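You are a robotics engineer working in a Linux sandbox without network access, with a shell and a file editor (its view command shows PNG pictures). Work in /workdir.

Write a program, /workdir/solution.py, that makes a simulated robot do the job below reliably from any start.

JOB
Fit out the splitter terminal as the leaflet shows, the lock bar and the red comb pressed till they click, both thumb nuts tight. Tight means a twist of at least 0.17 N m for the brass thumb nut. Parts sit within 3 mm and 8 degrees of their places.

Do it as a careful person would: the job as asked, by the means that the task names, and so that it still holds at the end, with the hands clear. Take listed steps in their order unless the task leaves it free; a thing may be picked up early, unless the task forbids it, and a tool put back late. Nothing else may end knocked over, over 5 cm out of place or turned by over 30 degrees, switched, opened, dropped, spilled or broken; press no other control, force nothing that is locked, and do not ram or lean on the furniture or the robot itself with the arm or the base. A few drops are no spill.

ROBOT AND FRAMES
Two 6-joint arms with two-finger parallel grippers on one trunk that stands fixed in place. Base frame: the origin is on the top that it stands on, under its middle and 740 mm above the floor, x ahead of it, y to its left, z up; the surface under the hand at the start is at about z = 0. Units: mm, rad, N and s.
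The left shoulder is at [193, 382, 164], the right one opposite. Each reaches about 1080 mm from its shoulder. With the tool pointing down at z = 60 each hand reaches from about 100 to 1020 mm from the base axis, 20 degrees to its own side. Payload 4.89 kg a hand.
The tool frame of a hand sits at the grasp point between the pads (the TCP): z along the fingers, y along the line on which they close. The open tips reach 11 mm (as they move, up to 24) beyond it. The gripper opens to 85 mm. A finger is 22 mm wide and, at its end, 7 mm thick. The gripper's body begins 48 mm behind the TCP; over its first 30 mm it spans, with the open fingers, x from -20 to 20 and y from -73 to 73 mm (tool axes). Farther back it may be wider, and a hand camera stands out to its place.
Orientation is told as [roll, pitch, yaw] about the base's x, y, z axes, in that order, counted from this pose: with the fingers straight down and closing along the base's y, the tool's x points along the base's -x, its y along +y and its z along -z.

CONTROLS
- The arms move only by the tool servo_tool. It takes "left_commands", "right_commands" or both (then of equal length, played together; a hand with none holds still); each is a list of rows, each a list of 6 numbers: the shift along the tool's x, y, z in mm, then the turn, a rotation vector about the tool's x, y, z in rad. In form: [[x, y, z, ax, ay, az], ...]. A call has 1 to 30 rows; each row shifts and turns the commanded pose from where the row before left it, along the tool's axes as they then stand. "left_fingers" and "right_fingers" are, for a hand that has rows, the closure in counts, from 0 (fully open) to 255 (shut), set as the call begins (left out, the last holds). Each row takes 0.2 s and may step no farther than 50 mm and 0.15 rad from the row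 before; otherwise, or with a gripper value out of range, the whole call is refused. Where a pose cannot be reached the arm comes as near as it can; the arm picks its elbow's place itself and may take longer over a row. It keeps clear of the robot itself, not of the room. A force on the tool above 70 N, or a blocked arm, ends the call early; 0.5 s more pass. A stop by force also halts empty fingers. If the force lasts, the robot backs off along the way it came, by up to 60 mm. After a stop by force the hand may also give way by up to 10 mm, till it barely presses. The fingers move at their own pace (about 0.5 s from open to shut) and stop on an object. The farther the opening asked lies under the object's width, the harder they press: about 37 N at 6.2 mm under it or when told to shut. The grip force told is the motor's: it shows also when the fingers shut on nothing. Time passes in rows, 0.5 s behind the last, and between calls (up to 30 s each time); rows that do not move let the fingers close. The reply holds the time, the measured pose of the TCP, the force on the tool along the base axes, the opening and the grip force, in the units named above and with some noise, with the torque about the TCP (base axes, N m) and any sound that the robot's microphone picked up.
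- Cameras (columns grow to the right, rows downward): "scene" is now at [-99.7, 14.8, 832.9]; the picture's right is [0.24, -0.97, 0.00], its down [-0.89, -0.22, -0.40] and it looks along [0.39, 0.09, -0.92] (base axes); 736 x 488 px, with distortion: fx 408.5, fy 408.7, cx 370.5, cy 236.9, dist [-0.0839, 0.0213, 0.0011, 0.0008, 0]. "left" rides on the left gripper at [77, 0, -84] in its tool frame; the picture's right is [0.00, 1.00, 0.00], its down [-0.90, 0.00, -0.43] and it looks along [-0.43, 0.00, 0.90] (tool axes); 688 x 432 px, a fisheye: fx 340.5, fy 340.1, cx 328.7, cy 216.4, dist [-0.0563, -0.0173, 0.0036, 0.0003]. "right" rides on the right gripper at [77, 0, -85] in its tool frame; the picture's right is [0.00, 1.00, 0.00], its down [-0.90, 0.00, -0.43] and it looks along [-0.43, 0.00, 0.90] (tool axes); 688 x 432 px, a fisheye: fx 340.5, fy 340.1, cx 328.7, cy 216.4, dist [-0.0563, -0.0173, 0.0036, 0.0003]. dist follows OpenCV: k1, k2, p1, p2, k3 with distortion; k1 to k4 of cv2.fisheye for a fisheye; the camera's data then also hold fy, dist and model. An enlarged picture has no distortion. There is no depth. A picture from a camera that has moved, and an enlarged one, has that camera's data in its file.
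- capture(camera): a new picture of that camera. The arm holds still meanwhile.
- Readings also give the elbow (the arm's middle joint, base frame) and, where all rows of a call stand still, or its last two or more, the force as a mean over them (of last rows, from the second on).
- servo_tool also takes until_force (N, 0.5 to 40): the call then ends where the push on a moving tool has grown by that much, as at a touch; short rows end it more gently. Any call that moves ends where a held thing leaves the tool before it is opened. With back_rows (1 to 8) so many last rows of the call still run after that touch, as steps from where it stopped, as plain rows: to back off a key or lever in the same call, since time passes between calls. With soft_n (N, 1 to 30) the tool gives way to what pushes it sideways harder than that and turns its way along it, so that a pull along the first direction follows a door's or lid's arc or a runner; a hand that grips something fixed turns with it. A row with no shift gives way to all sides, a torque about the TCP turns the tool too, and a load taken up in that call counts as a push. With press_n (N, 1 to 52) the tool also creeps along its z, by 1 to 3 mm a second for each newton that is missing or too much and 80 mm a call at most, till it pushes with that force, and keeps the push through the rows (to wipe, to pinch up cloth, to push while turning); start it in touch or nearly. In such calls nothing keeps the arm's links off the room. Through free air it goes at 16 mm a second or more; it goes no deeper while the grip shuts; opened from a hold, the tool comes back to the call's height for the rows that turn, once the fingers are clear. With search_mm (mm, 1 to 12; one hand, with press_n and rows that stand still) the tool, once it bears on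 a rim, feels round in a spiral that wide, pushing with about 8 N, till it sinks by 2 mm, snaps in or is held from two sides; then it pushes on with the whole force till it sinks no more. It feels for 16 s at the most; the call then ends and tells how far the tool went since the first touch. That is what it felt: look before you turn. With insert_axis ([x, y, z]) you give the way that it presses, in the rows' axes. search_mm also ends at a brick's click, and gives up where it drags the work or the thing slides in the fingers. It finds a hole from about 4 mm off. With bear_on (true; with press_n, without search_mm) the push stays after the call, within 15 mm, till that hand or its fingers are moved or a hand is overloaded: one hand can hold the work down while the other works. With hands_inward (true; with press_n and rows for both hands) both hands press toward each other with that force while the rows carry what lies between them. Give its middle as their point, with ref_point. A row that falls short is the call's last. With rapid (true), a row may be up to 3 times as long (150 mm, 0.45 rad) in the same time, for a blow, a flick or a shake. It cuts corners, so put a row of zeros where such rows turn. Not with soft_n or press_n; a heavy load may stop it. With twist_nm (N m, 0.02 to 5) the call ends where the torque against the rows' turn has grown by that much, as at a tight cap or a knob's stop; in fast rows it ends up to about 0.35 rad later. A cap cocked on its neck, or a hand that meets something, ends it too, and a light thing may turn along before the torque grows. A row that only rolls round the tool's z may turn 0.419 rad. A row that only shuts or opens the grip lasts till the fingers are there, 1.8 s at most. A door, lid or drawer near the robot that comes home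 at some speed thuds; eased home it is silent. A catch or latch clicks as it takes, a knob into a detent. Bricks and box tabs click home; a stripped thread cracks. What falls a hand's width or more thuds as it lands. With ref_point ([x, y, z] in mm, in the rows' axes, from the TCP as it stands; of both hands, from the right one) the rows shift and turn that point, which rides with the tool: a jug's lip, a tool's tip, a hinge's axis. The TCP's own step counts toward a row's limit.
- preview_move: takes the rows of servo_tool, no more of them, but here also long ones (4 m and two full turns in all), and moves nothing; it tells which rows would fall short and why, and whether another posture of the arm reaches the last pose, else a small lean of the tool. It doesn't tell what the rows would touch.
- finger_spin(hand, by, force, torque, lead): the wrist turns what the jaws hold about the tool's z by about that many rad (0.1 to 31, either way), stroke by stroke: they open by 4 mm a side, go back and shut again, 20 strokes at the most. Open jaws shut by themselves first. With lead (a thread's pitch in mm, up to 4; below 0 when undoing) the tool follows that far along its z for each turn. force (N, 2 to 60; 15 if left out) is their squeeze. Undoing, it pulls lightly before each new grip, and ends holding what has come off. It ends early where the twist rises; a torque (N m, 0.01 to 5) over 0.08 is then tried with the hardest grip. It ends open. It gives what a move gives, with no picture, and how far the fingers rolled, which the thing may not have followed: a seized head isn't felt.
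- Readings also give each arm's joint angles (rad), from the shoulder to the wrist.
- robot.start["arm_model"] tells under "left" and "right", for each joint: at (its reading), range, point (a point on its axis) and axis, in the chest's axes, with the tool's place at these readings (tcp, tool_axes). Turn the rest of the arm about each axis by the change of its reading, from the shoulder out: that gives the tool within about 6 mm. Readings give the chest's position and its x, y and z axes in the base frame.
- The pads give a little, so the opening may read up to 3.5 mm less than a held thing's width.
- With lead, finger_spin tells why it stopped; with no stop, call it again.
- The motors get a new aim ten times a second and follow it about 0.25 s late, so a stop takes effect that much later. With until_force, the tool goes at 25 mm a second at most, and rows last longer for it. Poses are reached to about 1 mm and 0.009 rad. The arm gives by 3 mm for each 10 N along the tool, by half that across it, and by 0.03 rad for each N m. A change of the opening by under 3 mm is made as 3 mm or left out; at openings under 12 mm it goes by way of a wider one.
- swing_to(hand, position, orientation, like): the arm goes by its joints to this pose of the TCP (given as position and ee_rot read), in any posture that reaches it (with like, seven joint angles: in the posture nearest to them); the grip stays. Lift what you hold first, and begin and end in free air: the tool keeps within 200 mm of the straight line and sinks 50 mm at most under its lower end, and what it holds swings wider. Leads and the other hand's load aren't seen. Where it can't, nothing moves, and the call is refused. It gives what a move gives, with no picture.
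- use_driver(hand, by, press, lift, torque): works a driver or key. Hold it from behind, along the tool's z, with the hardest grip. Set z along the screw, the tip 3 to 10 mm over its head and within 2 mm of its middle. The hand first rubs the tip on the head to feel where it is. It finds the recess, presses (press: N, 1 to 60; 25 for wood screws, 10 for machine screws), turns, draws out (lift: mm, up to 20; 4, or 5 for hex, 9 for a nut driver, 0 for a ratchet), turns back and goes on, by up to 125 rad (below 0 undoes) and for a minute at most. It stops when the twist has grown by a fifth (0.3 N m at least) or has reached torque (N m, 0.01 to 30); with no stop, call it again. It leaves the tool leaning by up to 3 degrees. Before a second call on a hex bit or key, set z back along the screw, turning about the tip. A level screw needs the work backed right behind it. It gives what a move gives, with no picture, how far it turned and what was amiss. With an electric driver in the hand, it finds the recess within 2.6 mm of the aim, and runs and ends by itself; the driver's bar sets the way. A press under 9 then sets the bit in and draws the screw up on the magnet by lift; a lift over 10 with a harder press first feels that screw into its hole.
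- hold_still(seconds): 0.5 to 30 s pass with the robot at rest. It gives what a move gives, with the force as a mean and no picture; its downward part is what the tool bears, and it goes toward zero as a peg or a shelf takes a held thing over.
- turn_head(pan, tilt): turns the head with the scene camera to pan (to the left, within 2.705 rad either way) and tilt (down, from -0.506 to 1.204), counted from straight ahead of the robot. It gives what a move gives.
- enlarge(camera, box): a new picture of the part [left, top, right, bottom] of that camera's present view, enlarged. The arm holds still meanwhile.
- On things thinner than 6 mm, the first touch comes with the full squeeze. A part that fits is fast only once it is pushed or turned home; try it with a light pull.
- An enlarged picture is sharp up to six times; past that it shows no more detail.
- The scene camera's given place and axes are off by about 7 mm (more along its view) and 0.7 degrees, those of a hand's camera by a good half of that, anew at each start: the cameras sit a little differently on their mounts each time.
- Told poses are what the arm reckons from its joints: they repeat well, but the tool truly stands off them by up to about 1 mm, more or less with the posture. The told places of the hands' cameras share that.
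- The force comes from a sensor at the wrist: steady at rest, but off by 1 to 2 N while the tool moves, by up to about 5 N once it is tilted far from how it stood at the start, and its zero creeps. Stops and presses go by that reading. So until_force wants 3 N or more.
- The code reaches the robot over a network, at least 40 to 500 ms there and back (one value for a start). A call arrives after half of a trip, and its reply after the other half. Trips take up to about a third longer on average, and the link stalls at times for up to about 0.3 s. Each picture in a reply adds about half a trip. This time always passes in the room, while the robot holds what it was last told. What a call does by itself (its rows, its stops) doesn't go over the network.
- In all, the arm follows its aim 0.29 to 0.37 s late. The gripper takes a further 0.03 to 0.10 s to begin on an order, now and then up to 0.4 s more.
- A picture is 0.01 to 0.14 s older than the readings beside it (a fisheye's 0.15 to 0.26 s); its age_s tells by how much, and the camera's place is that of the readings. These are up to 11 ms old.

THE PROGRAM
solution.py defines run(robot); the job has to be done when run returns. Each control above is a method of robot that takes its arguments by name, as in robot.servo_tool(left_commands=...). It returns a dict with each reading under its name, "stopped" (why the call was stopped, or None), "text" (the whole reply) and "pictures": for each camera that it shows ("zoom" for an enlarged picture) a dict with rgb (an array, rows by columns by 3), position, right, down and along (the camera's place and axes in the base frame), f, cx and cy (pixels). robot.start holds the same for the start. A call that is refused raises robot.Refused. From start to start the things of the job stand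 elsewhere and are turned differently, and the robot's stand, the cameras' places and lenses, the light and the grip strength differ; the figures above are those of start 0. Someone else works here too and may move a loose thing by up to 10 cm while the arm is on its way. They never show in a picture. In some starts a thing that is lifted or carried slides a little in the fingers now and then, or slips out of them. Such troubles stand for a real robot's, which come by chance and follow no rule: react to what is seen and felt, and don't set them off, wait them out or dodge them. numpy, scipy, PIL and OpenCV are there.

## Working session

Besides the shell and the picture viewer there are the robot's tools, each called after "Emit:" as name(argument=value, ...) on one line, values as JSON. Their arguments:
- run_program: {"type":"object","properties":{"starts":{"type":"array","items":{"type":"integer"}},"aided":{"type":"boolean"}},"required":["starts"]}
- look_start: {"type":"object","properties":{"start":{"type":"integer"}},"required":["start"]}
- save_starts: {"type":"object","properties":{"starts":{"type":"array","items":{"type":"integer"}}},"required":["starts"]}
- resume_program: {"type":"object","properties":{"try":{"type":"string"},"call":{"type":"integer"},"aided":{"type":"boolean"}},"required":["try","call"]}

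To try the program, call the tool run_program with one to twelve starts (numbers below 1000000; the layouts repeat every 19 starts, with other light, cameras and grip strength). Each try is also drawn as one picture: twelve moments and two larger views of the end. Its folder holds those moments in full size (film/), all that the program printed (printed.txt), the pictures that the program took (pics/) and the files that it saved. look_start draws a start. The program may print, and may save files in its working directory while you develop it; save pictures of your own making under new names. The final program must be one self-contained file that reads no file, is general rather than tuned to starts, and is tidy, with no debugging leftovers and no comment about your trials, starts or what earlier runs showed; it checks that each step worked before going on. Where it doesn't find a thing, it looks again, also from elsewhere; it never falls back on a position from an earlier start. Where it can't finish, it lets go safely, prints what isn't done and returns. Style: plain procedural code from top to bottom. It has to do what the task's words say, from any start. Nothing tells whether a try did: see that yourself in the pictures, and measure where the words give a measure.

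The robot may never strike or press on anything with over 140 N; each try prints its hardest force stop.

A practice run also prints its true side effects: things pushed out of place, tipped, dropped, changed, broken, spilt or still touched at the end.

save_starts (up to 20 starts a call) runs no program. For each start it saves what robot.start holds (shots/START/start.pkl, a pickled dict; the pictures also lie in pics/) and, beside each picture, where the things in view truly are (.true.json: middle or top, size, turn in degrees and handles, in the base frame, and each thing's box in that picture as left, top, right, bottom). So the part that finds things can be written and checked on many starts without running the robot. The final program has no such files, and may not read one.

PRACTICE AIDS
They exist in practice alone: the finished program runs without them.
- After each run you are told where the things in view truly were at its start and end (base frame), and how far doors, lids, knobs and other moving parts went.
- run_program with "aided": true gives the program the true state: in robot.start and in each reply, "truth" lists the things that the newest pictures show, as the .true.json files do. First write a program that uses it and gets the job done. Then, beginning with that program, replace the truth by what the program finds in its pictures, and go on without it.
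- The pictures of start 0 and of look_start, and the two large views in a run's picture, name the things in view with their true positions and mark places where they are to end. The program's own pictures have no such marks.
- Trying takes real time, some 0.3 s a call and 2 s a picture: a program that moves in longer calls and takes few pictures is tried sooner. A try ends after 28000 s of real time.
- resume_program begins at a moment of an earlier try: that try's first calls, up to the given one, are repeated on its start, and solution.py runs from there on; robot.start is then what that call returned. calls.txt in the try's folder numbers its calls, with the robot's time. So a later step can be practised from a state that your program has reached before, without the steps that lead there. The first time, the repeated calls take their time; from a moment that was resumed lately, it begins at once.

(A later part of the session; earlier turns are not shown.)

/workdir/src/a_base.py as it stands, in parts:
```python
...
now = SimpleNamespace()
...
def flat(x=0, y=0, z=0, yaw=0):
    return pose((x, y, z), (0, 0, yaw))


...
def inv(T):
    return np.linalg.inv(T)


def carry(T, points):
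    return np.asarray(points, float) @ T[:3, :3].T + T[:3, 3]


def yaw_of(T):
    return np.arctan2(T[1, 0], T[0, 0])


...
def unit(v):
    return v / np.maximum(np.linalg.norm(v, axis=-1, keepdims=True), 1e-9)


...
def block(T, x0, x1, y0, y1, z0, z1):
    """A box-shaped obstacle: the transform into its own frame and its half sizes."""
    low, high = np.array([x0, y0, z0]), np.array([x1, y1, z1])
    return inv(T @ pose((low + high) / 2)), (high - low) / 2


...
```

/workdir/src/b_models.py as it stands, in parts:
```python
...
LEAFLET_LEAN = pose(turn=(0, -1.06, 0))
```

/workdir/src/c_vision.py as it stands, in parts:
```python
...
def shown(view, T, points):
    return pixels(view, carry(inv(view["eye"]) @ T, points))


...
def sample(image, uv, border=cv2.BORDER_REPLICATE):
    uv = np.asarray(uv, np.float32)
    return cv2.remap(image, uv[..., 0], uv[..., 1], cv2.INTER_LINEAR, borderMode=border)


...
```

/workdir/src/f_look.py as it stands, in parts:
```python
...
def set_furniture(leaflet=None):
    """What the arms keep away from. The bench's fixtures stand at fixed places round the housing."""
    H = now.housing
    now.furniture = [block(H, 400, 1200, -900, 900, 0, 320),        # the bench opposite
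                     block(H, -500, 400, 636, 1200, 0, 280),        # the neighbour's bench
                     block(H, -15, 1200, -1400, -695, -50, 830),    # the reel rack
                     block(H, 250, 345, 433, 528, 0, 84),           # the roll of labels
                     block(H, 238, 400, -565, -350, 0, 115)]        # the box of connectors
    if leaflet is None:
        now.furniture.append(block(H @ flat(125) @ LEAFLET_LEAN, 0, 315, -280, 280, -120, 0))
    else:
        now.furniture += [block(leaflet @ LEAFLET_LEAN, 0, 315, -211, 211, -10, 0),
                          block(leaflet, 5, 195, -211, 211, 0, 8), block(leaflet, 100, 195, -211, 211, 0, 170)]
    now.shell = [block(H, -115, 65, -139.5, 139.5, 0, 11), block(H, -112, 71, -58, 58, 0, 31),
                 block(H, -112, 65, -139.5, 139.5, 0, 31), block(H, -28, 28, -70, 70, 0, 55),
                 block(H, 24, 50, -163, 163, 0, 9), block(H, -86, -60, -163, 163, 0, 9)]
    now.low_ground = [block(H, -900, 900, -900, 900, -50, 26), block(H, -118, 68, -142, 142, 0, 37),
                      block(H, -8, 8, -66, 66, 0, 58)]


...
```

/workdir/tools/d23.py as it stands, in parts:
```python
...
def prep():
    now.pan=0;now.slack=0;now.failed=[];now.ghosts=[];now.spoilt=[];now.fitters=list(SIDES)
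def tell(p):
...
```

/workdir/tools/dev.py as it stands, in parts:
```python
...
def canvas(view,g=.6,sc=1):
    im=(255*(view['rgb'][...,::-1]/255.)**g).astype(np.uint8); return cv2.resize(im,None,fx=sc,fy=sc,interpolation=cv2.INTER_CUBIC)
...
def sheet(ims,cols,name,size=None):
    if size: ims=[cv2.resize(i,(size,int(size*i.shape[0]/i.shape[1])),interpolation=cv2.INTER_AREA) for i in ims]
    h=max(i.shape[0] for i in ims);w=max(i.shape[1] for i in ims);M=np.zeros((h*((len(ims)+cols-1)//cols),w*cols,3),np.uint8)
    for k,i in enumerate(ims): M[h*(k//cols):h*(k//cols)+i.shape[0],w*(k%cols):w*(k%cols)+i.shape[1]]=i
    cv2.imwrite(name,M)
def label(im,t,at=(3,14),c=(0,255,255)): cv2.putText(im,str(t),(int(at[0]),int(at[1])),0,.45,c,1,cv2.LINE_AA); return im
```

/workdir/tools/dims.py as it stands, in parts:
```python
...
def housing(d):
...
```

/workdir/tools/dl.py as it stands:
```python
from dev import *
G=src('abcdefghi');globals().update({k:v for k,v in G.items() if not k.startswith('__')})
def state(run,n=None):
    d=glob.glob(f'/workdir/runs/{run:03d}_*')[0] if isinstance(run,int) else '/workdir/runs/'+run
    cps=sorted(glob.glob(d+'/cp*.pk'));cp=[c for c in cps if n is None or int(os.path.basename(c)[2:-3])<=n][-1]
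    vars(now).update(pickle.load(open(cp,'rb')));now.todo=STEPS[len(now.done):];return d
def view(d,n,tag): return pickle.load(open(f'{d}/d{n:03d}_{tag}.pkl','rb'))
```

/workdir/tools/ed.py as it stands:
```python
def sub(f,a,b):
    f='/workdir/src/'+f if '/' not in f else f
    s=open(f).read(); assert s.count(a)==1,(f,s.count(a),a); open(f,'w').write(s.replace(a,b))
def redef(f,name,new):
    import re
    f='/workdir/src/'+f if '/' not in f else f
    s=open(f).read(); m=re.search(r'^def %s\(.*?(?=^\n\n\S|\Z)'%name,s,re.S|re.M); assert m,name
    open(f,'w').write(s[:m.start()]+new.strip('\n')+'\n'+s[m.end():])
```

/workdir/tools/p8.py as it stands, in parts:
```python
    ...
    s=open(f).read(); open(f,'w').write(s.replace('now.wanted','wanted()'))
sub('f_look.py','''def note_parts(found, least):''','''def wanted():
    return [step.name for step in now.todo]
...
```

View /workdir/v/a.png

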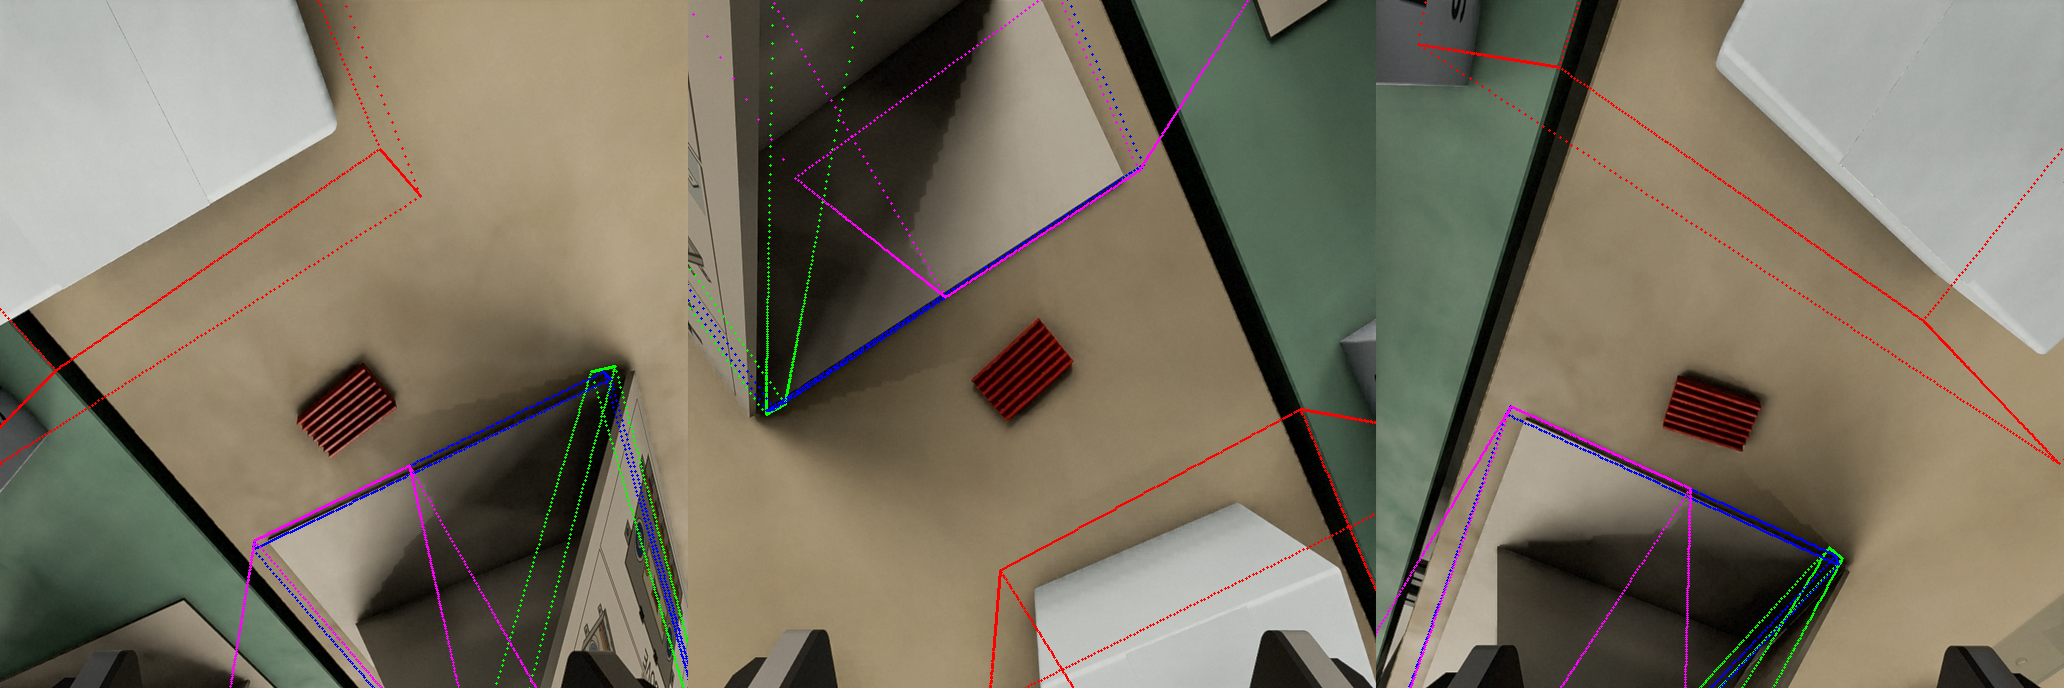

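```bash
cd /workdir; cat > tools/d39.py <<'EOF'
from dl import *
d=state('042_start53',367);V=[view(d,377,'fallen%d'%k) for k in range(3)]
L=inv(now.furniture[6][0])@flat(-100,0,-4)
def ray(k,u,w): v=V[k];return v['eye'][:3,3],unit(v['eye'][:3,:3]@((u-v['cx'])/v['f'],(w-v['cy'])/v['f'],1))
def tri(name,*obs):
    A=0;b=0
    for o in obs: e,r=ray(*o);P=np.eye(3)-np.outer(r,r);A=A+P;b=b+P@e
    x=np.linalg.solve(A,b);print(name,'housing',carry(inv(now.housing),x),'leaflet',carry(inv(L),x))
def gnd(name,o,z=0): e,r=ray(*o);x=e+r*(z-e[2])/r[2];print(name,'housing',carry(inv(now.housing),x),'leaflet',carry(inv(L),x))
tri('strut foot',(0,358,622),(2,121,546));tri('base corner',(0,272,540),(1,434,176),(2,147,425));tri('foot',(0,633,371),(1,64,416),(2,472,571))
tri('box top a',(0,335,125),(2,669,352));tri('box top b',(2,342,68),(1,648,570));gnd('box foot',(1,550,503));gnd('box foot',(1,348,588))
gnd('strut line',(2,380,650),3);gnd('strut line',(1,75,148),3);gnd('strut line',(1,300,3),3)
print('top?');gnd('strut back edge',(2,121,688),60);gnd('strut back edge',(0,385,688),60)
EOF
cd tools; python d39.py; cd ..; grep -l -i 'connector\|leaflet' shots/*/pics/*.true.json | head -3; python - <<'EOF'
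import cv2,sys
sys.path.insert(0,'/workdir/tools')
from dl import *
ims=[]
for r in ['042_start%d'%k for k in (53,58,59,60,61,62,63,64,65,66,67,68)]+['039_start%d'%k for k in (57,50,51,52,54,55,56)]:
    d=state(r,60);v=view(d,int(sorted(glob.glob(d+'/d*tile3.pkl'))[0].split('/d')[-1][:3]),'tile3')
    x,y=np.meshgrid(np.arange(450,100,-1.),np.arange(-150,-620,-1.),indexing='ij');P=carry(now.housing,np.stack([x,y,0*x],-1))
    im=sample(canvas(v,.8),shown(v,np.eye(4),P),cv2.BORDER_CONSTANT);cv2.rectangle(im,(200,50),(415,212),(0,0,255),1)
    ims.append(label(im,r+' %.0f'%now.housing[1,3]))
sheet(ims,5,'/workdir/v/a.png',340)
EOF
```

```text
strut foot housing [ 358.5  -137.08   -0.12] leaflet [ 177.4  -122.33   -1.48]
base corner housing [ 368.46 -223.11    5.18] leaflet [ 186.28 -208.48    3.92]
foot housing [ 178.24 -225.99    6.35] leaflet [  -3.95 -208.89    6.14]
box top a housing [ 247.4  -367.21   89.48] leaflet [  63.84 -350.86   89.14]
box top b housing [ 354.57 -373.28   94.46] leaflet [ 170.94 -358.3    93.55]
box foot housing [ 356.82 -377.08    0.24] leaflet [ 172.63 -362.29   -0.68]
box foot housing [ 249.04 -367.25    0.21] leaflet [  64.99 -351.07   -0.14]
strut line housing [ 182.62 -137.37    3.13] leaflet [   1.56 -120.35    2.74]
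strut line housing [ 247.8  -142.31    3.14] leaflet [  66.66 -126.13    2.41]
strut line housing [ 351.46 -146.84    3.17] leaflet [ 170.26 -132.      1.87]
top?
strut back edge housing [328.73 -96.39  60.15] leaflet [148.49 -81.16  58.89]
strut back edge housing [ 341.62 -142.92   60.17] leaflet [ 160.79 -127.85   58.91]
```

View /workdir/v/a.png

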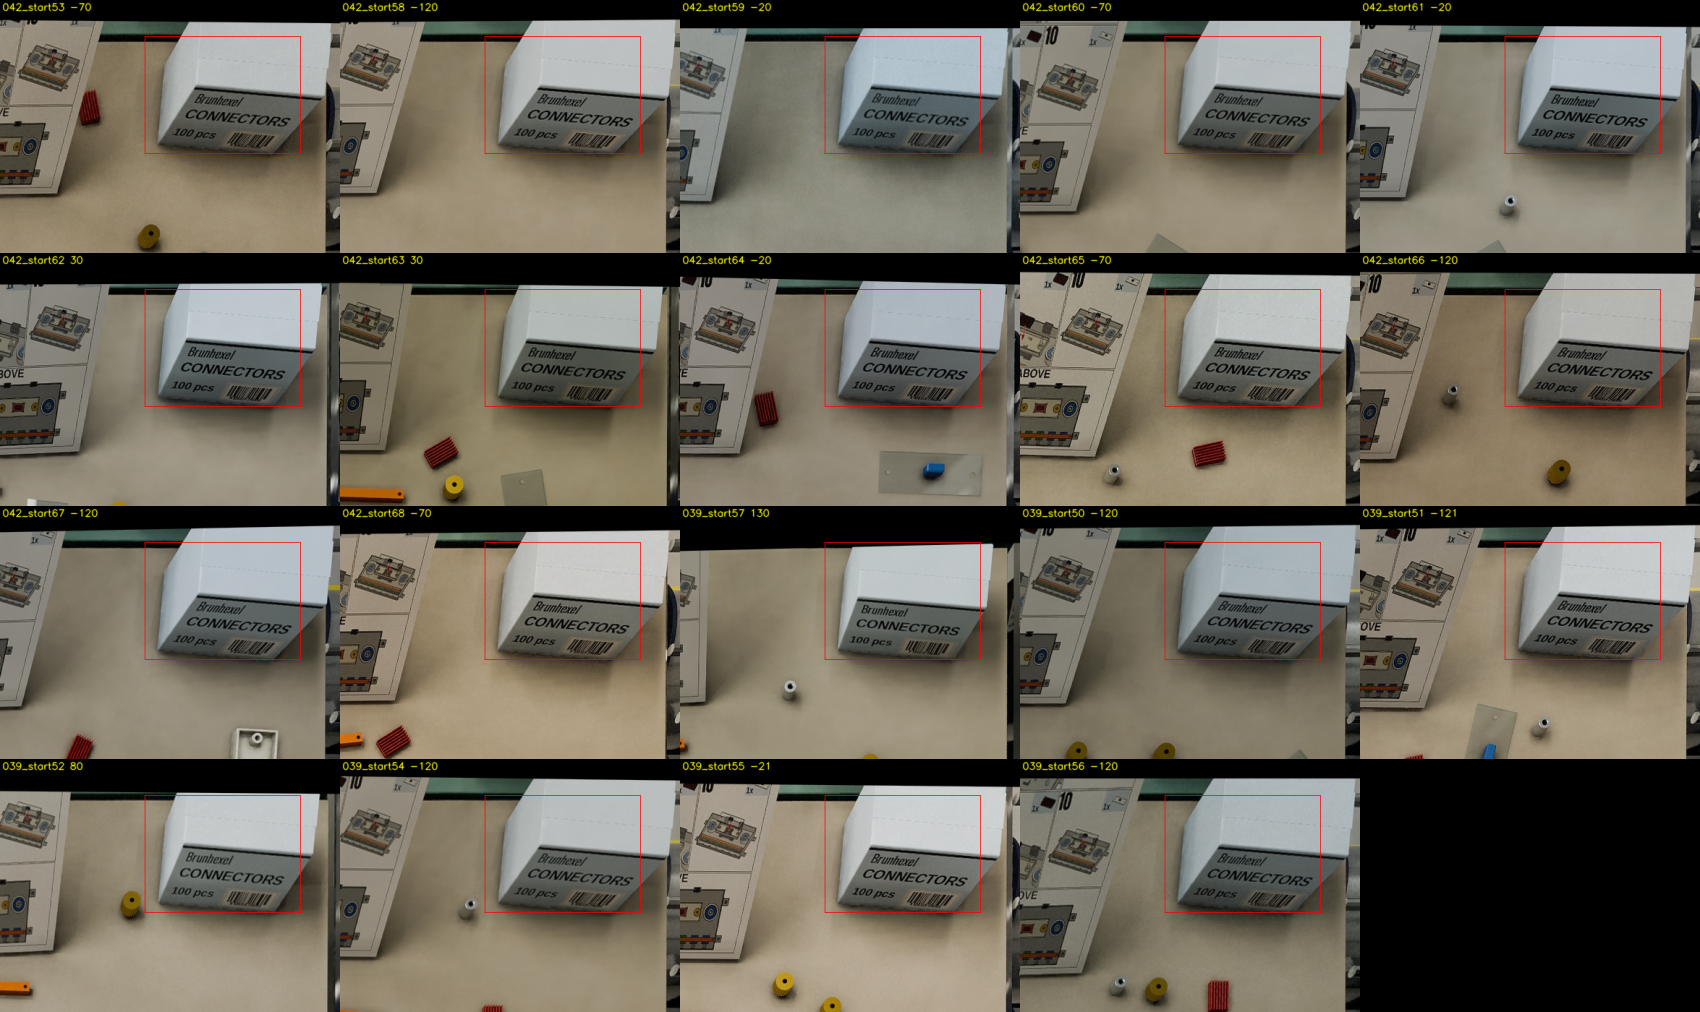

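```bash
cd /workdir; cat > tools/p10.py <<'EOF'
import sys,glob; sys.path.insert(0,'/workdir/tools')
from ed import *
sub('f_look.py','''                     block(H, 238, 400, -565, -350, 0, 115)]        # the box of connectors''',
'''                     block(H @ flat(246, -365, 0, -0.085), 0, 113, -165, 0, 0, 97)]     # the box of connectors''')
sub('f_look.py','''        now.furniture += [block(leaflet @ LEAFLET_LEAN, 0, 315, -211, 211, -10, 0),
                          block(leaflet, 5, 195, -211, 211, 0, 8), block(leaflet, 100, 195, -211, 211, 0, 170)]''',
'''        now.furniture += [block(leaflet @ LEAFLET_LEAN, 0, 315, -211, 211, -10, 0),
                          block(leaflet, 5, 195, -211, 211, 0, 8),                      # its foot
                          block(leaflet @ LEAFLET_LEAN, 0, 315, -130, 130, -160, 0)]    # its prop''')
EOF
python tools/p10.py; cat > tools/d40.py <<'EOF'
from d23 import *
G['log']=lambda *a:0
def refurnish(): set_furniture(inv(now.furniture[6][0])@flat(-100,0,-4))
if __name__=='__main__':
  for run in ('042_start53','027_start34','030_start34'):
    d=state(run,367);refurnish();prep()
    for p in [p for p in now.parts if p.name=='comb']: print(run,(inv(now.housing)@p.pose)[:2,3],yaw_of(p.pose),(inv(now.housing)@inv(now.furniture[6][0]))[:2,3],tell(p))
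  d=state('042_start53',367);refurnish();prep();p=[p for p in now.parts if p.name=='comb'][0]
  for y in (-262,-266,-270,-274,-280):
    for yaw in (0,.1): p.pose=now.housing@flat(296,y,0,yaw);print(y,yaw,tell(p),flush=True)
EOF
cd tools; OMP_NUM_THREADS=1 python d40.py
```

```text
042_start53 [ 296.42 -275.33] -0.042104993051419355 [279.49 -15.77] right w0 o0 plain 0 cost 76 lean 0.30 pan 0.0 slack 0 NO PLACE 2+2s
027_start34 [ 292.95 -267.01] -2.9548495878878684 [279.81 -15.82] right w0 o0 plain 0 cost 79 lean 0.48 pan 0.0 slack 0 -> [ 533. -330.   -0.] tilt 0.00 3+3s
030_start34 [ 297.99 -260.3 ] 2.9223196000761034 [279.7  -15.91] right w0 o0 plain 0 cost 82 lean 0.77 pan 0.0 slack 0 -> [ 537. -335.    0.] tilt 0.00 3+7s
-262 0 right w0 o0 plain 0 cost 79 lean 0.69 pan 0.0 slack 0 -> [ 539. -356.   -0.] tilt 0.00 3+6s
-262 0.1 right w0 o0 plain 0 cost 79 lean 0.30 pan 0.0 slack 0 NO PLACE 3+1s
-266 0 right w0 o0 plain 0 cost 78 lean 0.69 pan 0.0 slack 0 -> [ 536. -336.   -0.] tilt 0.00 2+5s
-266 0.1 right w0 o0 plain 0 cost 80 lean 0.40 pan 0.0 slack 0 -> [ 570. -359.   -0.] tilt 0.00 3+4s
-270 0 right w0 o0 plain 0 cost 80 lean 0.69 pan 0.0 slack 0 -> [ 536. -340.   -0.] tilt 0.00 2+4s
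-270 0.1 right w0 o0 plain 0 cost 80 lean 0.40 pan 0.0 slack 0 -> [ 536. -349.   -0.] tilt 0.00 3+5s
-274 0 right w0 o0 plain 0 cost 79 lean 0.30 pan 0.0 slack 0 NO PLACE 3+2s
-274 0.1 right w0 o0 plain 0 cost 80 lean 0.77 pan 0.0 slack 0 -> [ 584. -362.   -0.] tilt 0.00 3+6s
-280 0 right w0 o0 plain 0 cost 76 lean 0.20 pan 0.0 slack 0 -> [ 587. -375.   -0.] tilt 0.00 2+5s
-280 0.1 right w0 o0 plain 0 cost 73 lean 0.00 pan 0.0 slack 0 -> [ 602. -370.   -0.] tilt 0.00 2+2s
```

```bash
cd /workdir; ls; ls src tools runs | head -150; wc -l src/*.py; cat mk mkfinal
```

```text
__pycache__
dbg.py
exp.py
meas
mk
mkfinal
pics
runs
shots
solution.py
src
start0
tools
v
runs:
002_start0
003_start0
004_start0
005_start0
006_start0
007_start1
008_start0
010_start0
011_start0
012_start0
012_start18
013_start1
013_start11
013_start13
013_start2
013_start3
013_start5
013_start7
013_start9
014_start7
015_start7
016_start7
017_start7
018_start7
019_start7
020_start7
021_start7
022_start19
022_start20
022_start21
022_start22
023_start19
024_start19
025_start19
026_start23
026_start24
026_start25
026_start26
026_start27
026_start28
027_start25
027_start29
027_start30
027_start31
027_start32
027_start33
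027_start34
027_start35
027_start36
027_start37
028_start19
028_start21
028_start23
028_start24
028_start28
028_start32
029_start34
029_start35
030_start34
030_start35
030_start36
030_start37
031_start34
032_start34
033_start34
034_start34
035_start34
036_start35
037_start37
038_start38
038_start39
038_start40
038_start41
038_start42
038_start43
038_start44
038_start45
038_start46
038_start47
039_start48
039_start49
039_start50
039_start51
039_start52
039_start53
039_start54
039_start55
039_start56
039_start57
040_start48
041_start48
042_start53
042_start58
042_start59
042_start60
042_start61
042_start62
042_start63
042_start64
042_start65
042_start66
042_start67
042_start68

src:
a_base.py
b_models.py
c_vision.py
d_find.py
e0_fallen.py
e_arm.py
f_look.py
g_grasp.py
h_fetch.py
i_seat.py

tools:
d1.py
d10.py
d11.py
d12.py
d13.py
d14.py
d15.py
d16.py
d17.py
d18.py
d19.py
d2.py
d20.py
d21.py
d22.py
d23.py
d24.py
d25.py
d26.py
d27.py
d28.py
d29.py
d3.py
d30.py
d31.py
d32.py
d33.py
d34.py
d35.py
d36.py
d37.py
d38.py
   122 src/a_base.py
   137 src/b_models.py
   214 src/c_vision.py
   178 src/d_find.py
   167 src/e0_fallen.py
   224 src/e_arm.py
   237 src/f_look.py
   210 src/g_grasp.py
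   251 src/h_fetch.py
   280 src/i_seat.py
  2020 total
#!/bin/sh
cd /workdir; cat src/*.py dbg.py exp.py > solution.py; python -m py_compile solution.py
#!/bin/sh
cd /workdir; cat src/*.py | grep -v '# DEV$' > solution.py; python -m py_compile solution.py && python tools/order.py solution.py
```

```bash
cd /workdir; cat src/a_base.py src/b_models.py src/c_vision.py
```

```text
"""Fit out the splitter terminal: find the parts, seat them in the leaflet's order, check each."""
import itertools
from types import SimpleNamespace

import cv2
import numpy as np
from scipy.optimize import least_squares
from scipy.spatial import ConvexHull
from scipy.spatial.transform import Rotation

# All that is known at the moment: the robot, its last reply, the bench and the parts.
now = SimpleNamespace()


# ---------------------------------------------------------------- poses (4 x 4, mm and rad)

def pose(shift=(0, 0, 0), turn=(0, 0, 0)):
    T = np.eye(4)
    T[:3, :3] = cv2.Rodrigues(np.array(turn, float))[0]
    T[:3, 3] = shift
    return T


def flat(x=0, y=0, z=0, yaw=0):
    return pose((x, y, z), (0, 0, yaw))


def raised(T, height):
    return pose((0, 0, height)) @ T


def twist(six):
    return pose(six[:3], six[3:])


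def six_of(T):
    return np.r_[T[:3, 3], Rotation.from_matrix(T[:3, :3]).as_rotvec()]


def inv(T):
    return np.linalg.inv(T)


def carry(T, points):
    return np.asarray(points, float) @ T[:3, :3].T + T[:3, 3]


def yaw_of(T):
    return np.arctan2(T[1, 0], T[0, 0])


def apart(A, B):
    """Distance between two poses, seen from above."""
    return np.hypot(*(A[:2, 3] - B[:2, 3]))


def near_pose(A, B, shift, turn):
    return (np.abs(six_of(inv(A) @ B)) < np.repeat((shift, turn), 3)).all()


def unit(v):
    return v / np.maximum(np.linalg.norm(v, axis=-1, keepdims=True), 1e-9)


def lies_flat(T):
    """Whether a part at that pose stands upright on the bench."""
    return T[2, 2] > 0.99 and abs(T[2, 3]) < 2.5


def flattened(T):
    return flat(*T[:2, 3], 0, yaw_of(T))


UP = np.array([0.0, 0.0, 1.0])
DOWN = pose(turn=(0, np.pi, 0))
SIDES = {"left": 1, "right": -1}


def other(hand):
    return "left" if hand == "right" else "right"


def tool(hand):
    turn = Rotation.from_euler("xyz", now.reply[hand + "_ee_rot"]).as_rotvec()
    return pose(now.reply[hand + "_position"], turn) @ DOWN


def opening(hand):
    return now.reply[hand + "_gripper_width"]


# ---------------------------------------------------------------- obstacles (boxes) and what moves among them (balls)

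def block(T, x0, x1, y0, y1, z0, z1):
    """A box-shaped obstacle: the transform into its own frame and its half sizes."""
    low, high = np.array([x0, y0, z0]), np.array([x1, y1, z1])
    return inv(T @ pose((low + high) / 2)), (high - low) / 2


def blocks_of(solids, T):
    """A box round each solid; round a wide cylinder, four that make an octagon."""
    blocks = []
    for solid in solids:
        low, high = np.min(solid, 0), np.max(solid, 0)
        middle, (x, y, _) = T @ flat(*(low + high)[:2] / 2), (high - low) / 2
        sides = [(k * np.pi / 4, 0.42 * x) for k in range(4)] if len(solid) > 32 and x > 7 else [(0, y)]
        blocks += [block(middle @ flat(yaw=yaw), -x, x, -y, y, low[2], high[2]) for yaw, y in sides]
    return blocks


def block_gap(balls, blocks):
    gap = np.full(len(balls), 99.0)
    for into, half in blocks:
        out = np.abs(carry(into, balls[..., :3])) - half
        distance = np.linalg.norm(np.maximum(out, 0), axis=-1) + np.minimum(out.max(-1), 0)
        gap = np.minimum(gap, (distance - balls[..., 3]).min(1))
    return gap


def clearance(poses, balls, blocks):
    centres = balls[:, :3] @ poses[:, :3, :3].transpose(0, 2, 1) + poses[:, None, :3, 3]
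    return block_gap(np.dstack([centres, np.tile(balls[:, 3], (len(poses), 1))]), blocks)


# ---------------------------------------------------------------- shapes of the things

def rect(x0, x1, y0, y1, z):
    return [(x0, y0, z), (x1, y0, z), (x1, y1, z), (x0, y1, z)]


def ring(x, y, r, z, corners=32):
    return [(x + r * np.cos(a), y + r * np.sin(a), z)
            for a in np.arange(corners) * 2 * np.pi / corners]


def box(x0, x1, y0, y1, z0, z1):
    return rect(x0, x1, y0, y1, z0) + rect(x0, x1, y0, y1, z1)


def rod(x, y, r, z0, z1):
    return ring(x, y, r, z0) + ring(x, y, r, z1)


def both(solids):
    return solids + [np.array(s) * (1, -1, 1) for s in solids]


def four(solids):
    return both(solids + [np.array(s) * (-1, 1, 1) for s in solids])


def shape(solids, marks=()):
    """Edges of convex solids and of outlines drawn on them (anticlockwise), with the faces at each edge."""
    ends, faces, owner, hulls = [], [], [], []
    for k, solid in enumerate(solids):
        hull = ConvexHull(solid)
        hulls.append(np.unique(hull.equations.round(6), axis=0))
        for f, (corners, neighbours) in enumerate(zip(hull.simplices, hull.neighbors)):
            for c, g in enumerate(neighbours):
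                a, b = hull.equations[f, :3], hull.equations[g, :3]
                if g > f and a @ b < 0.9999:
                    ends.append(hull.points[np.delete(corners, c)])
                    faces.append((a, b))
                    owner.append(k)
    for mark in map(np.array, marks):
        facing = unit(np.cross(mark, np.roll(mark, -1, axis=0)).sum(0)) if len(mark) > 2 else (0, 0, 1)
        for a, b in zip(mark, np.roll(mark, 1, axis=0)):
            ends.append((a, b))
            faces.append((facing, (0, 0, 0)))
            owner.append(-1)
    return SimpleNamespace(ends=np.array(ends, float), faces=np.array(faces, float), owner=np.array(owner),
                           sharp=np.array([np.dot(a, b) < 0.9 for a, b in faces]), hulls=hulls, solids=solids)


def housing_shape():
    """Origin on the bench between the two studs, x toward the back wall, y to the left."""
    solids = both([
        rod(0, 58, 2.95, 5, 53) + ring(0, 58, 2, 53.9),                              # stud
        rod(0, 105, 6, 5, 13.8) + ring(0, 105, 4, 16.8),                             # peg
        rod(-83, 129.1, 2, 24.5, 31.8) + ring(-83, 129.1, 1.2, 33.3),                # pin
        box(-112, 65, 137.3, 139.5, 5, 31),                                          # side wall
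        box(62, 65, 53.5, 137.3, 5, 29) + rect(62.45, 64.55, 54.65, 137.3, 31),      # back wall
        box(62, 65, 36.5, 53.5, 5, 14.8)])                                           # notch
    solids += four([
        box(23.55, 26.95, 24.1, 40.5, 5, 9) + rect(24.6, 26.95, 24.1, 40.5, 10.8),   # brackets
        box(12.1, 26.95, 40.5, 43.9, 5, 9) + rect(12.1, 26.95, 41.55, 43.9, 10.8)])
    solids += [box(62, 65, -36.5, 36.5, 5, 29) + rect(62.45, 64.55, -35.35, 35.35, 31),
               box(-115.1, -112.1, -137.3, 137.3, 5, 10.6),                          # front wall
               box(-87.95, -78.05, -135.2, 135.2, 5, 14.1)]                          # port rail
    solids += both([box(-87.95, -78.05, 123.5, 135.2, 14.1, 24.5)])
    solids += [box(-87.95, -78.05, y - 2.5, y + 2.5, 14.1, 24.5) for y in (-84, -42, 0, 42, 84)]
    for port in (21, 63, 105):
        jaws = four([box(1.9, 4.95, 13.3, 18.5, 14.1, 22.6) + rect(3, 4.95, 14.45, 18.5, 24.5)])
        solids += both([jaw + np.array((-83, port, 0)) for jaw in jaws])
    return shape(solids)


def slab(x, y, z0, z1):
    return box(-x, x, -y, y, z0, z1)


def holes(x, r, z):
    return [ring(-x, 0, r, z), ring(x, 0, r, z)]


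def underside(marks):
    return [np.array(mark)[::-1] for mark in marks]


def part_kind(solids, marks=(), turns=True, tip=2.5, widths=None, shifts=(0,), near=None, whole=None):
    """Origin in the middle of the underside, x the long way. It is held across y (or across x, if a
    second width is given), with the finger tips that far over its underside, at one of the shifts.
    near is a finer shape for close pictures, whole the shape from all sides."""
    kind = shape(solids, marks)
    kind.size, kind.turns, kind.tip, kind.shifts = np.vstack(solids).max(0), turns, tip, shifts
    kind.widths, kind.near, kind.whole = widths or (2 * kind.size[1],), near or kind, whole or near or kind
    return kind


HOUSING = housing_shape()
TABS = shape(both([box(24, 50, 139, 163, 0, 9), box(-86, -60, 139, 163, 0, 9)]))
HOUSING_FLOOR = [box(-115, 65, -139.5, 139.5, 0, 4.2)] + TABS.solids
SHELL = shape([box(-115, -112, -139.5, 139.5, 0, 10.6), box(-112, 65, -139.5, 139.5, 0, 31),
               box(24, 50, -163, 163, 0, 8), box(-86, -60, -163, 163, 0, 8)])
ADAPTER = part_kind([slab(12.7, 13.5, 0, 9.2), box(12.7, 17.2, -1.2, 1.2, 0, 9.2),
                     box(-17.2, -12.7, -1.2, 1.2, 0, 9.2)], widths=(27, 34.4))
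COMB_TEETH = np.linspace(-11.5, 11.5, 7)[:, None] + (-0.5, 0.5)
GROMMET = both([box(-12, 12, 1.9, 7, 0, 16)]) + [slab(8.1, 1.9, 2, 16)]
KINDS = {
    "green adapter": ADAPTER,
    "blue adapter": ADAPTER,
    "lock bar": part_kind([slab(135, 6, 0, 10)], holes(129.5, 2.4, 10), shifts=(48, 70, 95, 122),
                          whole=shape([slab(135, 6, 0, 10)], holes(129.5, 2.4, 10) + underside(holes(129.5, 2.4, 0)))),
    "grommet": part_kind(GROMMET, tip=5, widths=(14, 24), whole=shape(GROMMET, [
        carry(flat(yaw=yaw) @ pose((0, -7, 9), (np.pi / 2, 0, 0)), ring(0, 0, 4.7, 0, 16)) for yaw in (0, np.pi)])),
    "drum": part_kind([rod(0, 0, 26, 18.5, 20), rod(0, 0, 23, 0, 18.5)],
                      [ring(0, 0, r, 20) for r in (21, 10, 6.4)] + underside([ring(0, 0, 7, 0)]), turns=False, tip=9),
    "splitter": part_kind([slab(40, 23, 0, 14)], [rect(-30.2, 30.2, -16.2, 16.2, 14)], tip=4, shifts=(0, 22, -22)),
    "spacer": part_kind([ring(0, 0, 8, 17.3) + [(0, 0, 13)]],       # its top alone: the side mirrors the bench
                        [ring(0, 0, 4.2, 18), ring(0, 0, 3.3, 17.3)], turns=False, tip=6,
                        whole=shape([rod(0, 0, 8, 0, 18)], [ring(0, 0, 3.8, 18)] + underside([ring(0, 0, 3.8, 0)]))),
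    "cassette": part_kind(
        both([box(-70, 70, 25, 28, 0, 11.3)]) + [box(67, 70, -25, 25, 0, 11.3), box(-70, -67, -25, 25, 0, 11.3),
                                                 slab(67, 25, 0, 2), rod(58, 0, 7, 2, 11.3), rod(-58, 0, 7, 2, 11.3)]
        + four([box(20.6, 23.1, 7, 15, 2, 6.7), box(12, 20.6, 12.6, 15, 2, 6.7)]), holes(58, 3.5, 11.3),
        tip=3, shifts=(0, 25, -25, 50, -50)),
    "comb": part_kind([slab(20, 12, 0, 7.5)], tip=3.5, widths=(24, 40),
                      near=shape([slab(20, 12, 0, 4)] + [box(-20, 20, *sides, 4, 7.5) for sides in COMB_TEETH]),
                      whole=shape([slab(20, 12, 0, 7.5)],
                                  [[(-20, y, 7.5), (20, y, 7.5)] for y in COMB_TEETH.ravel()[1:-1]])),
    "cover": part_kind([slab(70, 28, 0, 3), slab(12, 6, 3, 14) + rect(-11, 11, -5, 5, 15)], holes(58, 3.5, 3),
                       tip=5.5, widths=(12, 24)),
    "thumb nut": part_kind([rod(0, 0, 12.2, 5.5, 18)], [ring(0, 0, 3.3, 18)], turns=False, tip=7, widths=(24.8,),
                           whole=shape([rod(0, 0, 12.2, 5.5, 18), rod(0, 0, 8, 0, 5.5)],
                                       [ring(0, 0, 3.3, 18)] + underside([ring(0, 0, 3.3, 0)])))}
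BAR_ENDS = shape([], holes(129.5, 2.4, 10) + [[(x, -6, 10), (x, 6, 10)] for x in (-135, 135)])
LEAFLET = shape([box(0, 310, -210, 210, -3, 0)],
                [rect(7, 94.5, -202, 202, 0), rect(7, 94.5, -40.5, 121.5, 0), rect(11, 77, -172.5, -69, 0)])
LEAFLET_LEAN = pose(turn=(0, -1.06, 0))


# ---------------------------------------------------------------- fitting shapes to pictures

def told_pose(picture):
    u, _, vt = np.linalg.svd(np.array([picture[k] for k in ("right", "down", "along")], float).T)
    told = pose(picture["position"])
    told[:3, :3] = u @ vt
    return told


def as_view(picture, camera):
    """A picture with its camera's pose: as told (for a hand, by way of the tool's), and corrected."""
    told = told_pose(picture) if camera == "scene" else tool(camera) @ now.on_tool[camera]
    return dict(picture, told=told, eye=told @ now.mount[camera], camera=camera, screens=[])


def pixels(view, points):
    """Where points of the camera's frame show in the picture."""
    x, y, z = np.moveaxis(points, -1, 0)
    k = view.get("dist")
    if view.get("model") == "fisheye":
        r = np.hypot(x, y) + 1e-9
        t = np.minimum(np.arctan2(r, z), 1.5)
        s = t * np.polyval([*k[::-1], 1], t * t) / r
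        x, y = x * s, y * s
    else:
        x, y = x / np.maximum(z, 1e-3), y / np.maximum(z, 1e-3)
        if view.get("model") == "radial":
            r2 = x * x + y * y
            s = np.polyval([k[4], k[1], k[0], 1], r2)
            x, y = (x * s + 2 * k[2] * x * y + k[3] * (r2 + 2 * x * x),
                    y * s + 2 * k[3] * x * y + k[2] * (r2 + 2 * y * y))
    return np.stack([view["f"] * x + view["cx"], view.get("fy", view["f"]) * y + view["cy"]], -1)


def shown(view, T, points):
    return pixels(view, carry(inv(view["eye"]) @ T, points))


def zoom(view, T):
    """Pixels for each millimetre at that place."""
    return view["f"] / np.linalg.norm(T[:3, 3] - view["eye"][:3, 3])


def framed(view, uv):
    rows, columns = view["rgb"].shape[:2]
    return ((uv > 4) & (uv < (columns - 5, rows - 5))).all(-1)


def sample(image, uv, border=cv2.BORDER_REPLICATE):
    uv = np.asarray(uv, np.float32)
    return cv2.remap(image, uv[..., 0], uv[..., 1], cv2.INTER_LINEAR, borderMode=border)


def smoothed(view, sigma):
    if ("smooth", sigma) not in view:
        root = np.sqrt(view["rgb"].astype(np.float32) + 4)
        view["smooth", sigma] = cv2.GaussianBlur(root, (0, 0), sigma)
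    return view["smooth", sigma]


def behind(hull, eye, points, skin):
    """Which points a convex solid, grown by skin, hides from the eye."""
    rate = (points - eye) @ hull[:, :3].T
    t = (skin - hull[:, :3] @ eye - hull[:, 3]) / np.where(np.abs(rate) < 1e-9, 1e-9, rate)
    return np.where(rate < 0, t, 0).max(1, initial=0) < np.where(rate >= 0, t, 1).min(1, initial=1)


def screened(view, points):
    """Which points (base frame) lie behind the things known to stand before the camera."""
    hidden = np.zeros(len(points), bool)
    for model, T in view["screens"]:
        eye, local = carry(inv(T), view["eye"][:3, 3]), carry(inv(T), points)
        for hull in model.hulls:
            hidden |= behind(hull, eye, local, 0.3)
    return hidden


def edges_facing(model, eye):
    """Which of the model's edges are sharp and turned toward the eye, or are the rim of a round side."""
    facing = np.einsum("ijk,ik->ij", model.faces, unit(eye - model.ends[:, 0])) > 0.45 * (model.owner[:, None] < 0)
    return np.where(model.sharp, facing.any(1), facing[:, 0] != facing[:, 1])


def in_sight(model, eye, points, edge):
    """Which of these points, on those edges, the model's own solids leave in sight."""
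    seen, owner = np.ones(len(points), bool), model.owner[edge]
    for k, hull in enumerate(model.hulls):
        skin = np.where(owner[seen] < 0, -0.05, 0.02)[:, None]
        seen[seen] = ~behind(hull, eye, points[seen], skin) | (owner[seen] == k)
    return seen


def outline(model, view, T, spacing):
    """Points on the model's visible edges, with the edges' directions and the points' weights."""
    eye = carry(inv(T), view["eye"][:3, 3])
    a, b = model.ends[:, 0], model.ends[:, 1]
    edges = np.flatnonzero(edges_facing(model, eye))
    across = np.linalg.norm(np.cross(b - a, unit(eye - a)), axis=1)
    length = (across * view["f"] / np.linalg.norm(eye - a, axis=1) / spacing)[edges]
    count = np.clip(length, 1, 200).astype(int)
    edge, weight = np.repeat(edges, count), np.repeat(np.minimum(length, 1), count)
    share = (np.arange(count.sum()) - np.repeat(count.cumsum() - count, count) + 0.5)
    points = a[edge] + (share / np.repeat(count, count))[:, None] * (b - a)[edge]
    keep = np.flatnonzero(framed(view, shown(view, T, points)))
    keep = keep[~screened(view, carry(T, points[keep]))]
    keep = keep[in_sight(model, eye, points[keep], edge[keep])]
    return points[keep], unit(b - a)[edge[keep]], weight[keep]


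def normals(view, T, points, ways):
    uv = shown(view, T, points)
    return uv, unit(shown(view, T, points + 0.05 * ways) - uv)[:, ::-1] * (1, -1)


def edge_matches(model, view, T, reach, spacing=6):
    """For each point of the outline, the picture's edge next to it, within about reach pixels."""
    points, ways, weight = outline(model, view, T, spacing)
    if len(points) < 8:
        return None
    uv, normal = normals(view, T, points, ways)
    sigma = 0.8 if reach < 4 else 1.3 if reach < 12 else 2.5
    step = 0.6 * sigma
    offsets = np.arange(-int(reach / step) - 2, int(reach / step) + 3) * step
    line = uv[:, None] + offsets[:, None] * normal[:, None]
    along = (normal[:, ::-1] * (1, -1))[:, None]
    profile = sum(sample(smoothed(view, sigma), line + s * along) for s in (-2, 0, 2)) / 3
    slope = np.linalg.norm(profile[:, 2:] - profile[:, :-2], axis=2)
    before, here, after, offsets = slope[:, :-2], slope[:, 1:-1], slope[:, 2:], offsets[2:-2]
    peaks = np.where((here >= before) & (here > after), here, 0)
    best = np.arange(len(uv)), (peaks * np.exp(-(offsets / reach) ** 2)).argmax(1)
    bend = np.minimum(before - 2 * here + after, -1e-6)
    off = offsets[best[1]] + step * np.clip(0.5 * (before - after) / bend, -0.5, 0.5)[best]
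    return SimpleNamespace(points=points, normal=normal, uv=uv + off[:, None] * normal, off=off,
                           weight=weight * np.clip((peaks[best] - 0.15) / 0.8, 0, 1), total=weight.sum(), share=weight)


def adjust(model, views, place, sigma, reaches, spacing=6):
    """Least squares on edges. place(view, x) gives the model's pose in that view's camera frame
    for the unknowns x, which are expected within about sigma of zero."""
    sigma = np.array(sigma, float)
    x = np.zeros(len(sigma))
    for reach in reaches:
        rows = []
        for view in views:
            found = edge_matches(model, view, view["eye"] @ place(view, x), reach, spacing)
            if found:
                error = np.array([
                    ((pixels(view, carry(place(view, x + d), found.points)) - found.uv) * found.normal).sum(1)
                    for d in np.vstack([0 * sigma, np.diag(sigma) * 0.01])])
                rows.append(((error[1:] - error[0]).T * 100, error[0], found.weight))
        if not rows:
            break
        J, error, weight = map(np.concatenate, zip(*rows))
        change = np.zeros(len(x))
        for width in (0.7, 0.42, 0.28, 0.21):
            w = weight / (1 + ((error + J @ change) / (width * reach)) ** 2) ** 2 / (0.7 * reach) ** 2
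            change = -np.linalg.solve(J.T @ (J * w[:, None]) + np.eye(len(x)), J.T @ (w * error) + x / sigma)
        x = x + change * sigma
    return x


def agreement(model, view, T, within=1.2):
    """The share of the model's visible edges that the picture confirms."""
    found = edge_matches(model, view, T, 2.5 * within)
    return found.weight[np.abs(found.off) < within].sum() / found.total if found else 0


def fit(model, view, T, sigma, reaches=(5, 3.5, 2.5, 2)):
    x = adjust(model, [view], lambda v, x: inv(v["eye"]) @ T @ twist(x), sigma, reaches)
    return T @ twist(x)


def slopes(view, sigma):
    """The picture's slope at each pixel, squared as a complex number: its angle is twice the normal's."""
    gx, gy = (cv2.Sobel(smoothed(view, sigma), -1, 1 - k, k) / 6.4 for k in (0, 1))
    return ((gx + 1j * gy) ** 2).sum(2)


def thin_edges(view, sigma, floor=0):
    """The picture's edges, so far as they are steeper than the floor, as thin lines of such numbers."""
    field = slopes(view, sigma)
    strength = np.sqrt(np.abs(field)) + 1e-6
    normal = np.sqrt(field) / strength
    grid, step = np.dstack(np.indices(strength.shape)[::-1]), np.dstack([normal.real, normal.imag])
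    crest = strength >= np.maximum(sample(strength, grid + step), sample(strength, grid - step))
    return normal ** 2 * crest * np.clip(((strength - floor) * sigma - 0.06) / 0.3, 0, 1)


def edge_field(view, blur):
    """Those lines, blurred."""
    if ("edges", blur) not in view:
        field = view["new edges"] if "new edges" in view else thin_edges(view, max(0.8, blur / 2))
        view["edges", blur] = cv2.GaussianBlur(np.dstack([field.real, field.imag]), (0, 0), blur)
    return view["edges", blur]


def search(model, view, starts, radius, step):
    """The best of these poses, each tried on a grid of level shifts (radius in mm, or one for x and y)."""
    blur = max(1.0, round(step * zoom(view, starts[0])) / 2)
    lines = [np.arange(-int(r / step), int(r / step) + 1) * step for r in np.broadcast_to(radius, 2)]
    shifts = carry(flat(yaw=yaw_of(starts[len(starts) // 2])), list(itertools.product(*lines, [0])))
    best, top = starts[0], 0
    for T in starts:
        points, ways, weight = outline(model, view, T, 4 * blur)
        if len(points) < 8:
            continue
        nx, ny = normals(view, T, points, ways)[1].T
        field = sample(edge_field(view, blur), shown(view, np.eye(4), carry(T, points) + shifts[:, None]))
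        score = (field[..., 0] * (nx * nx - ny * ny) + field[..., 1] * 2 * nx * ny) @ weight / weight.sum()
        if score.max() > top:
            best, top = pose(shifts[score.argmax()]) @ T, score.max()
    return best
```

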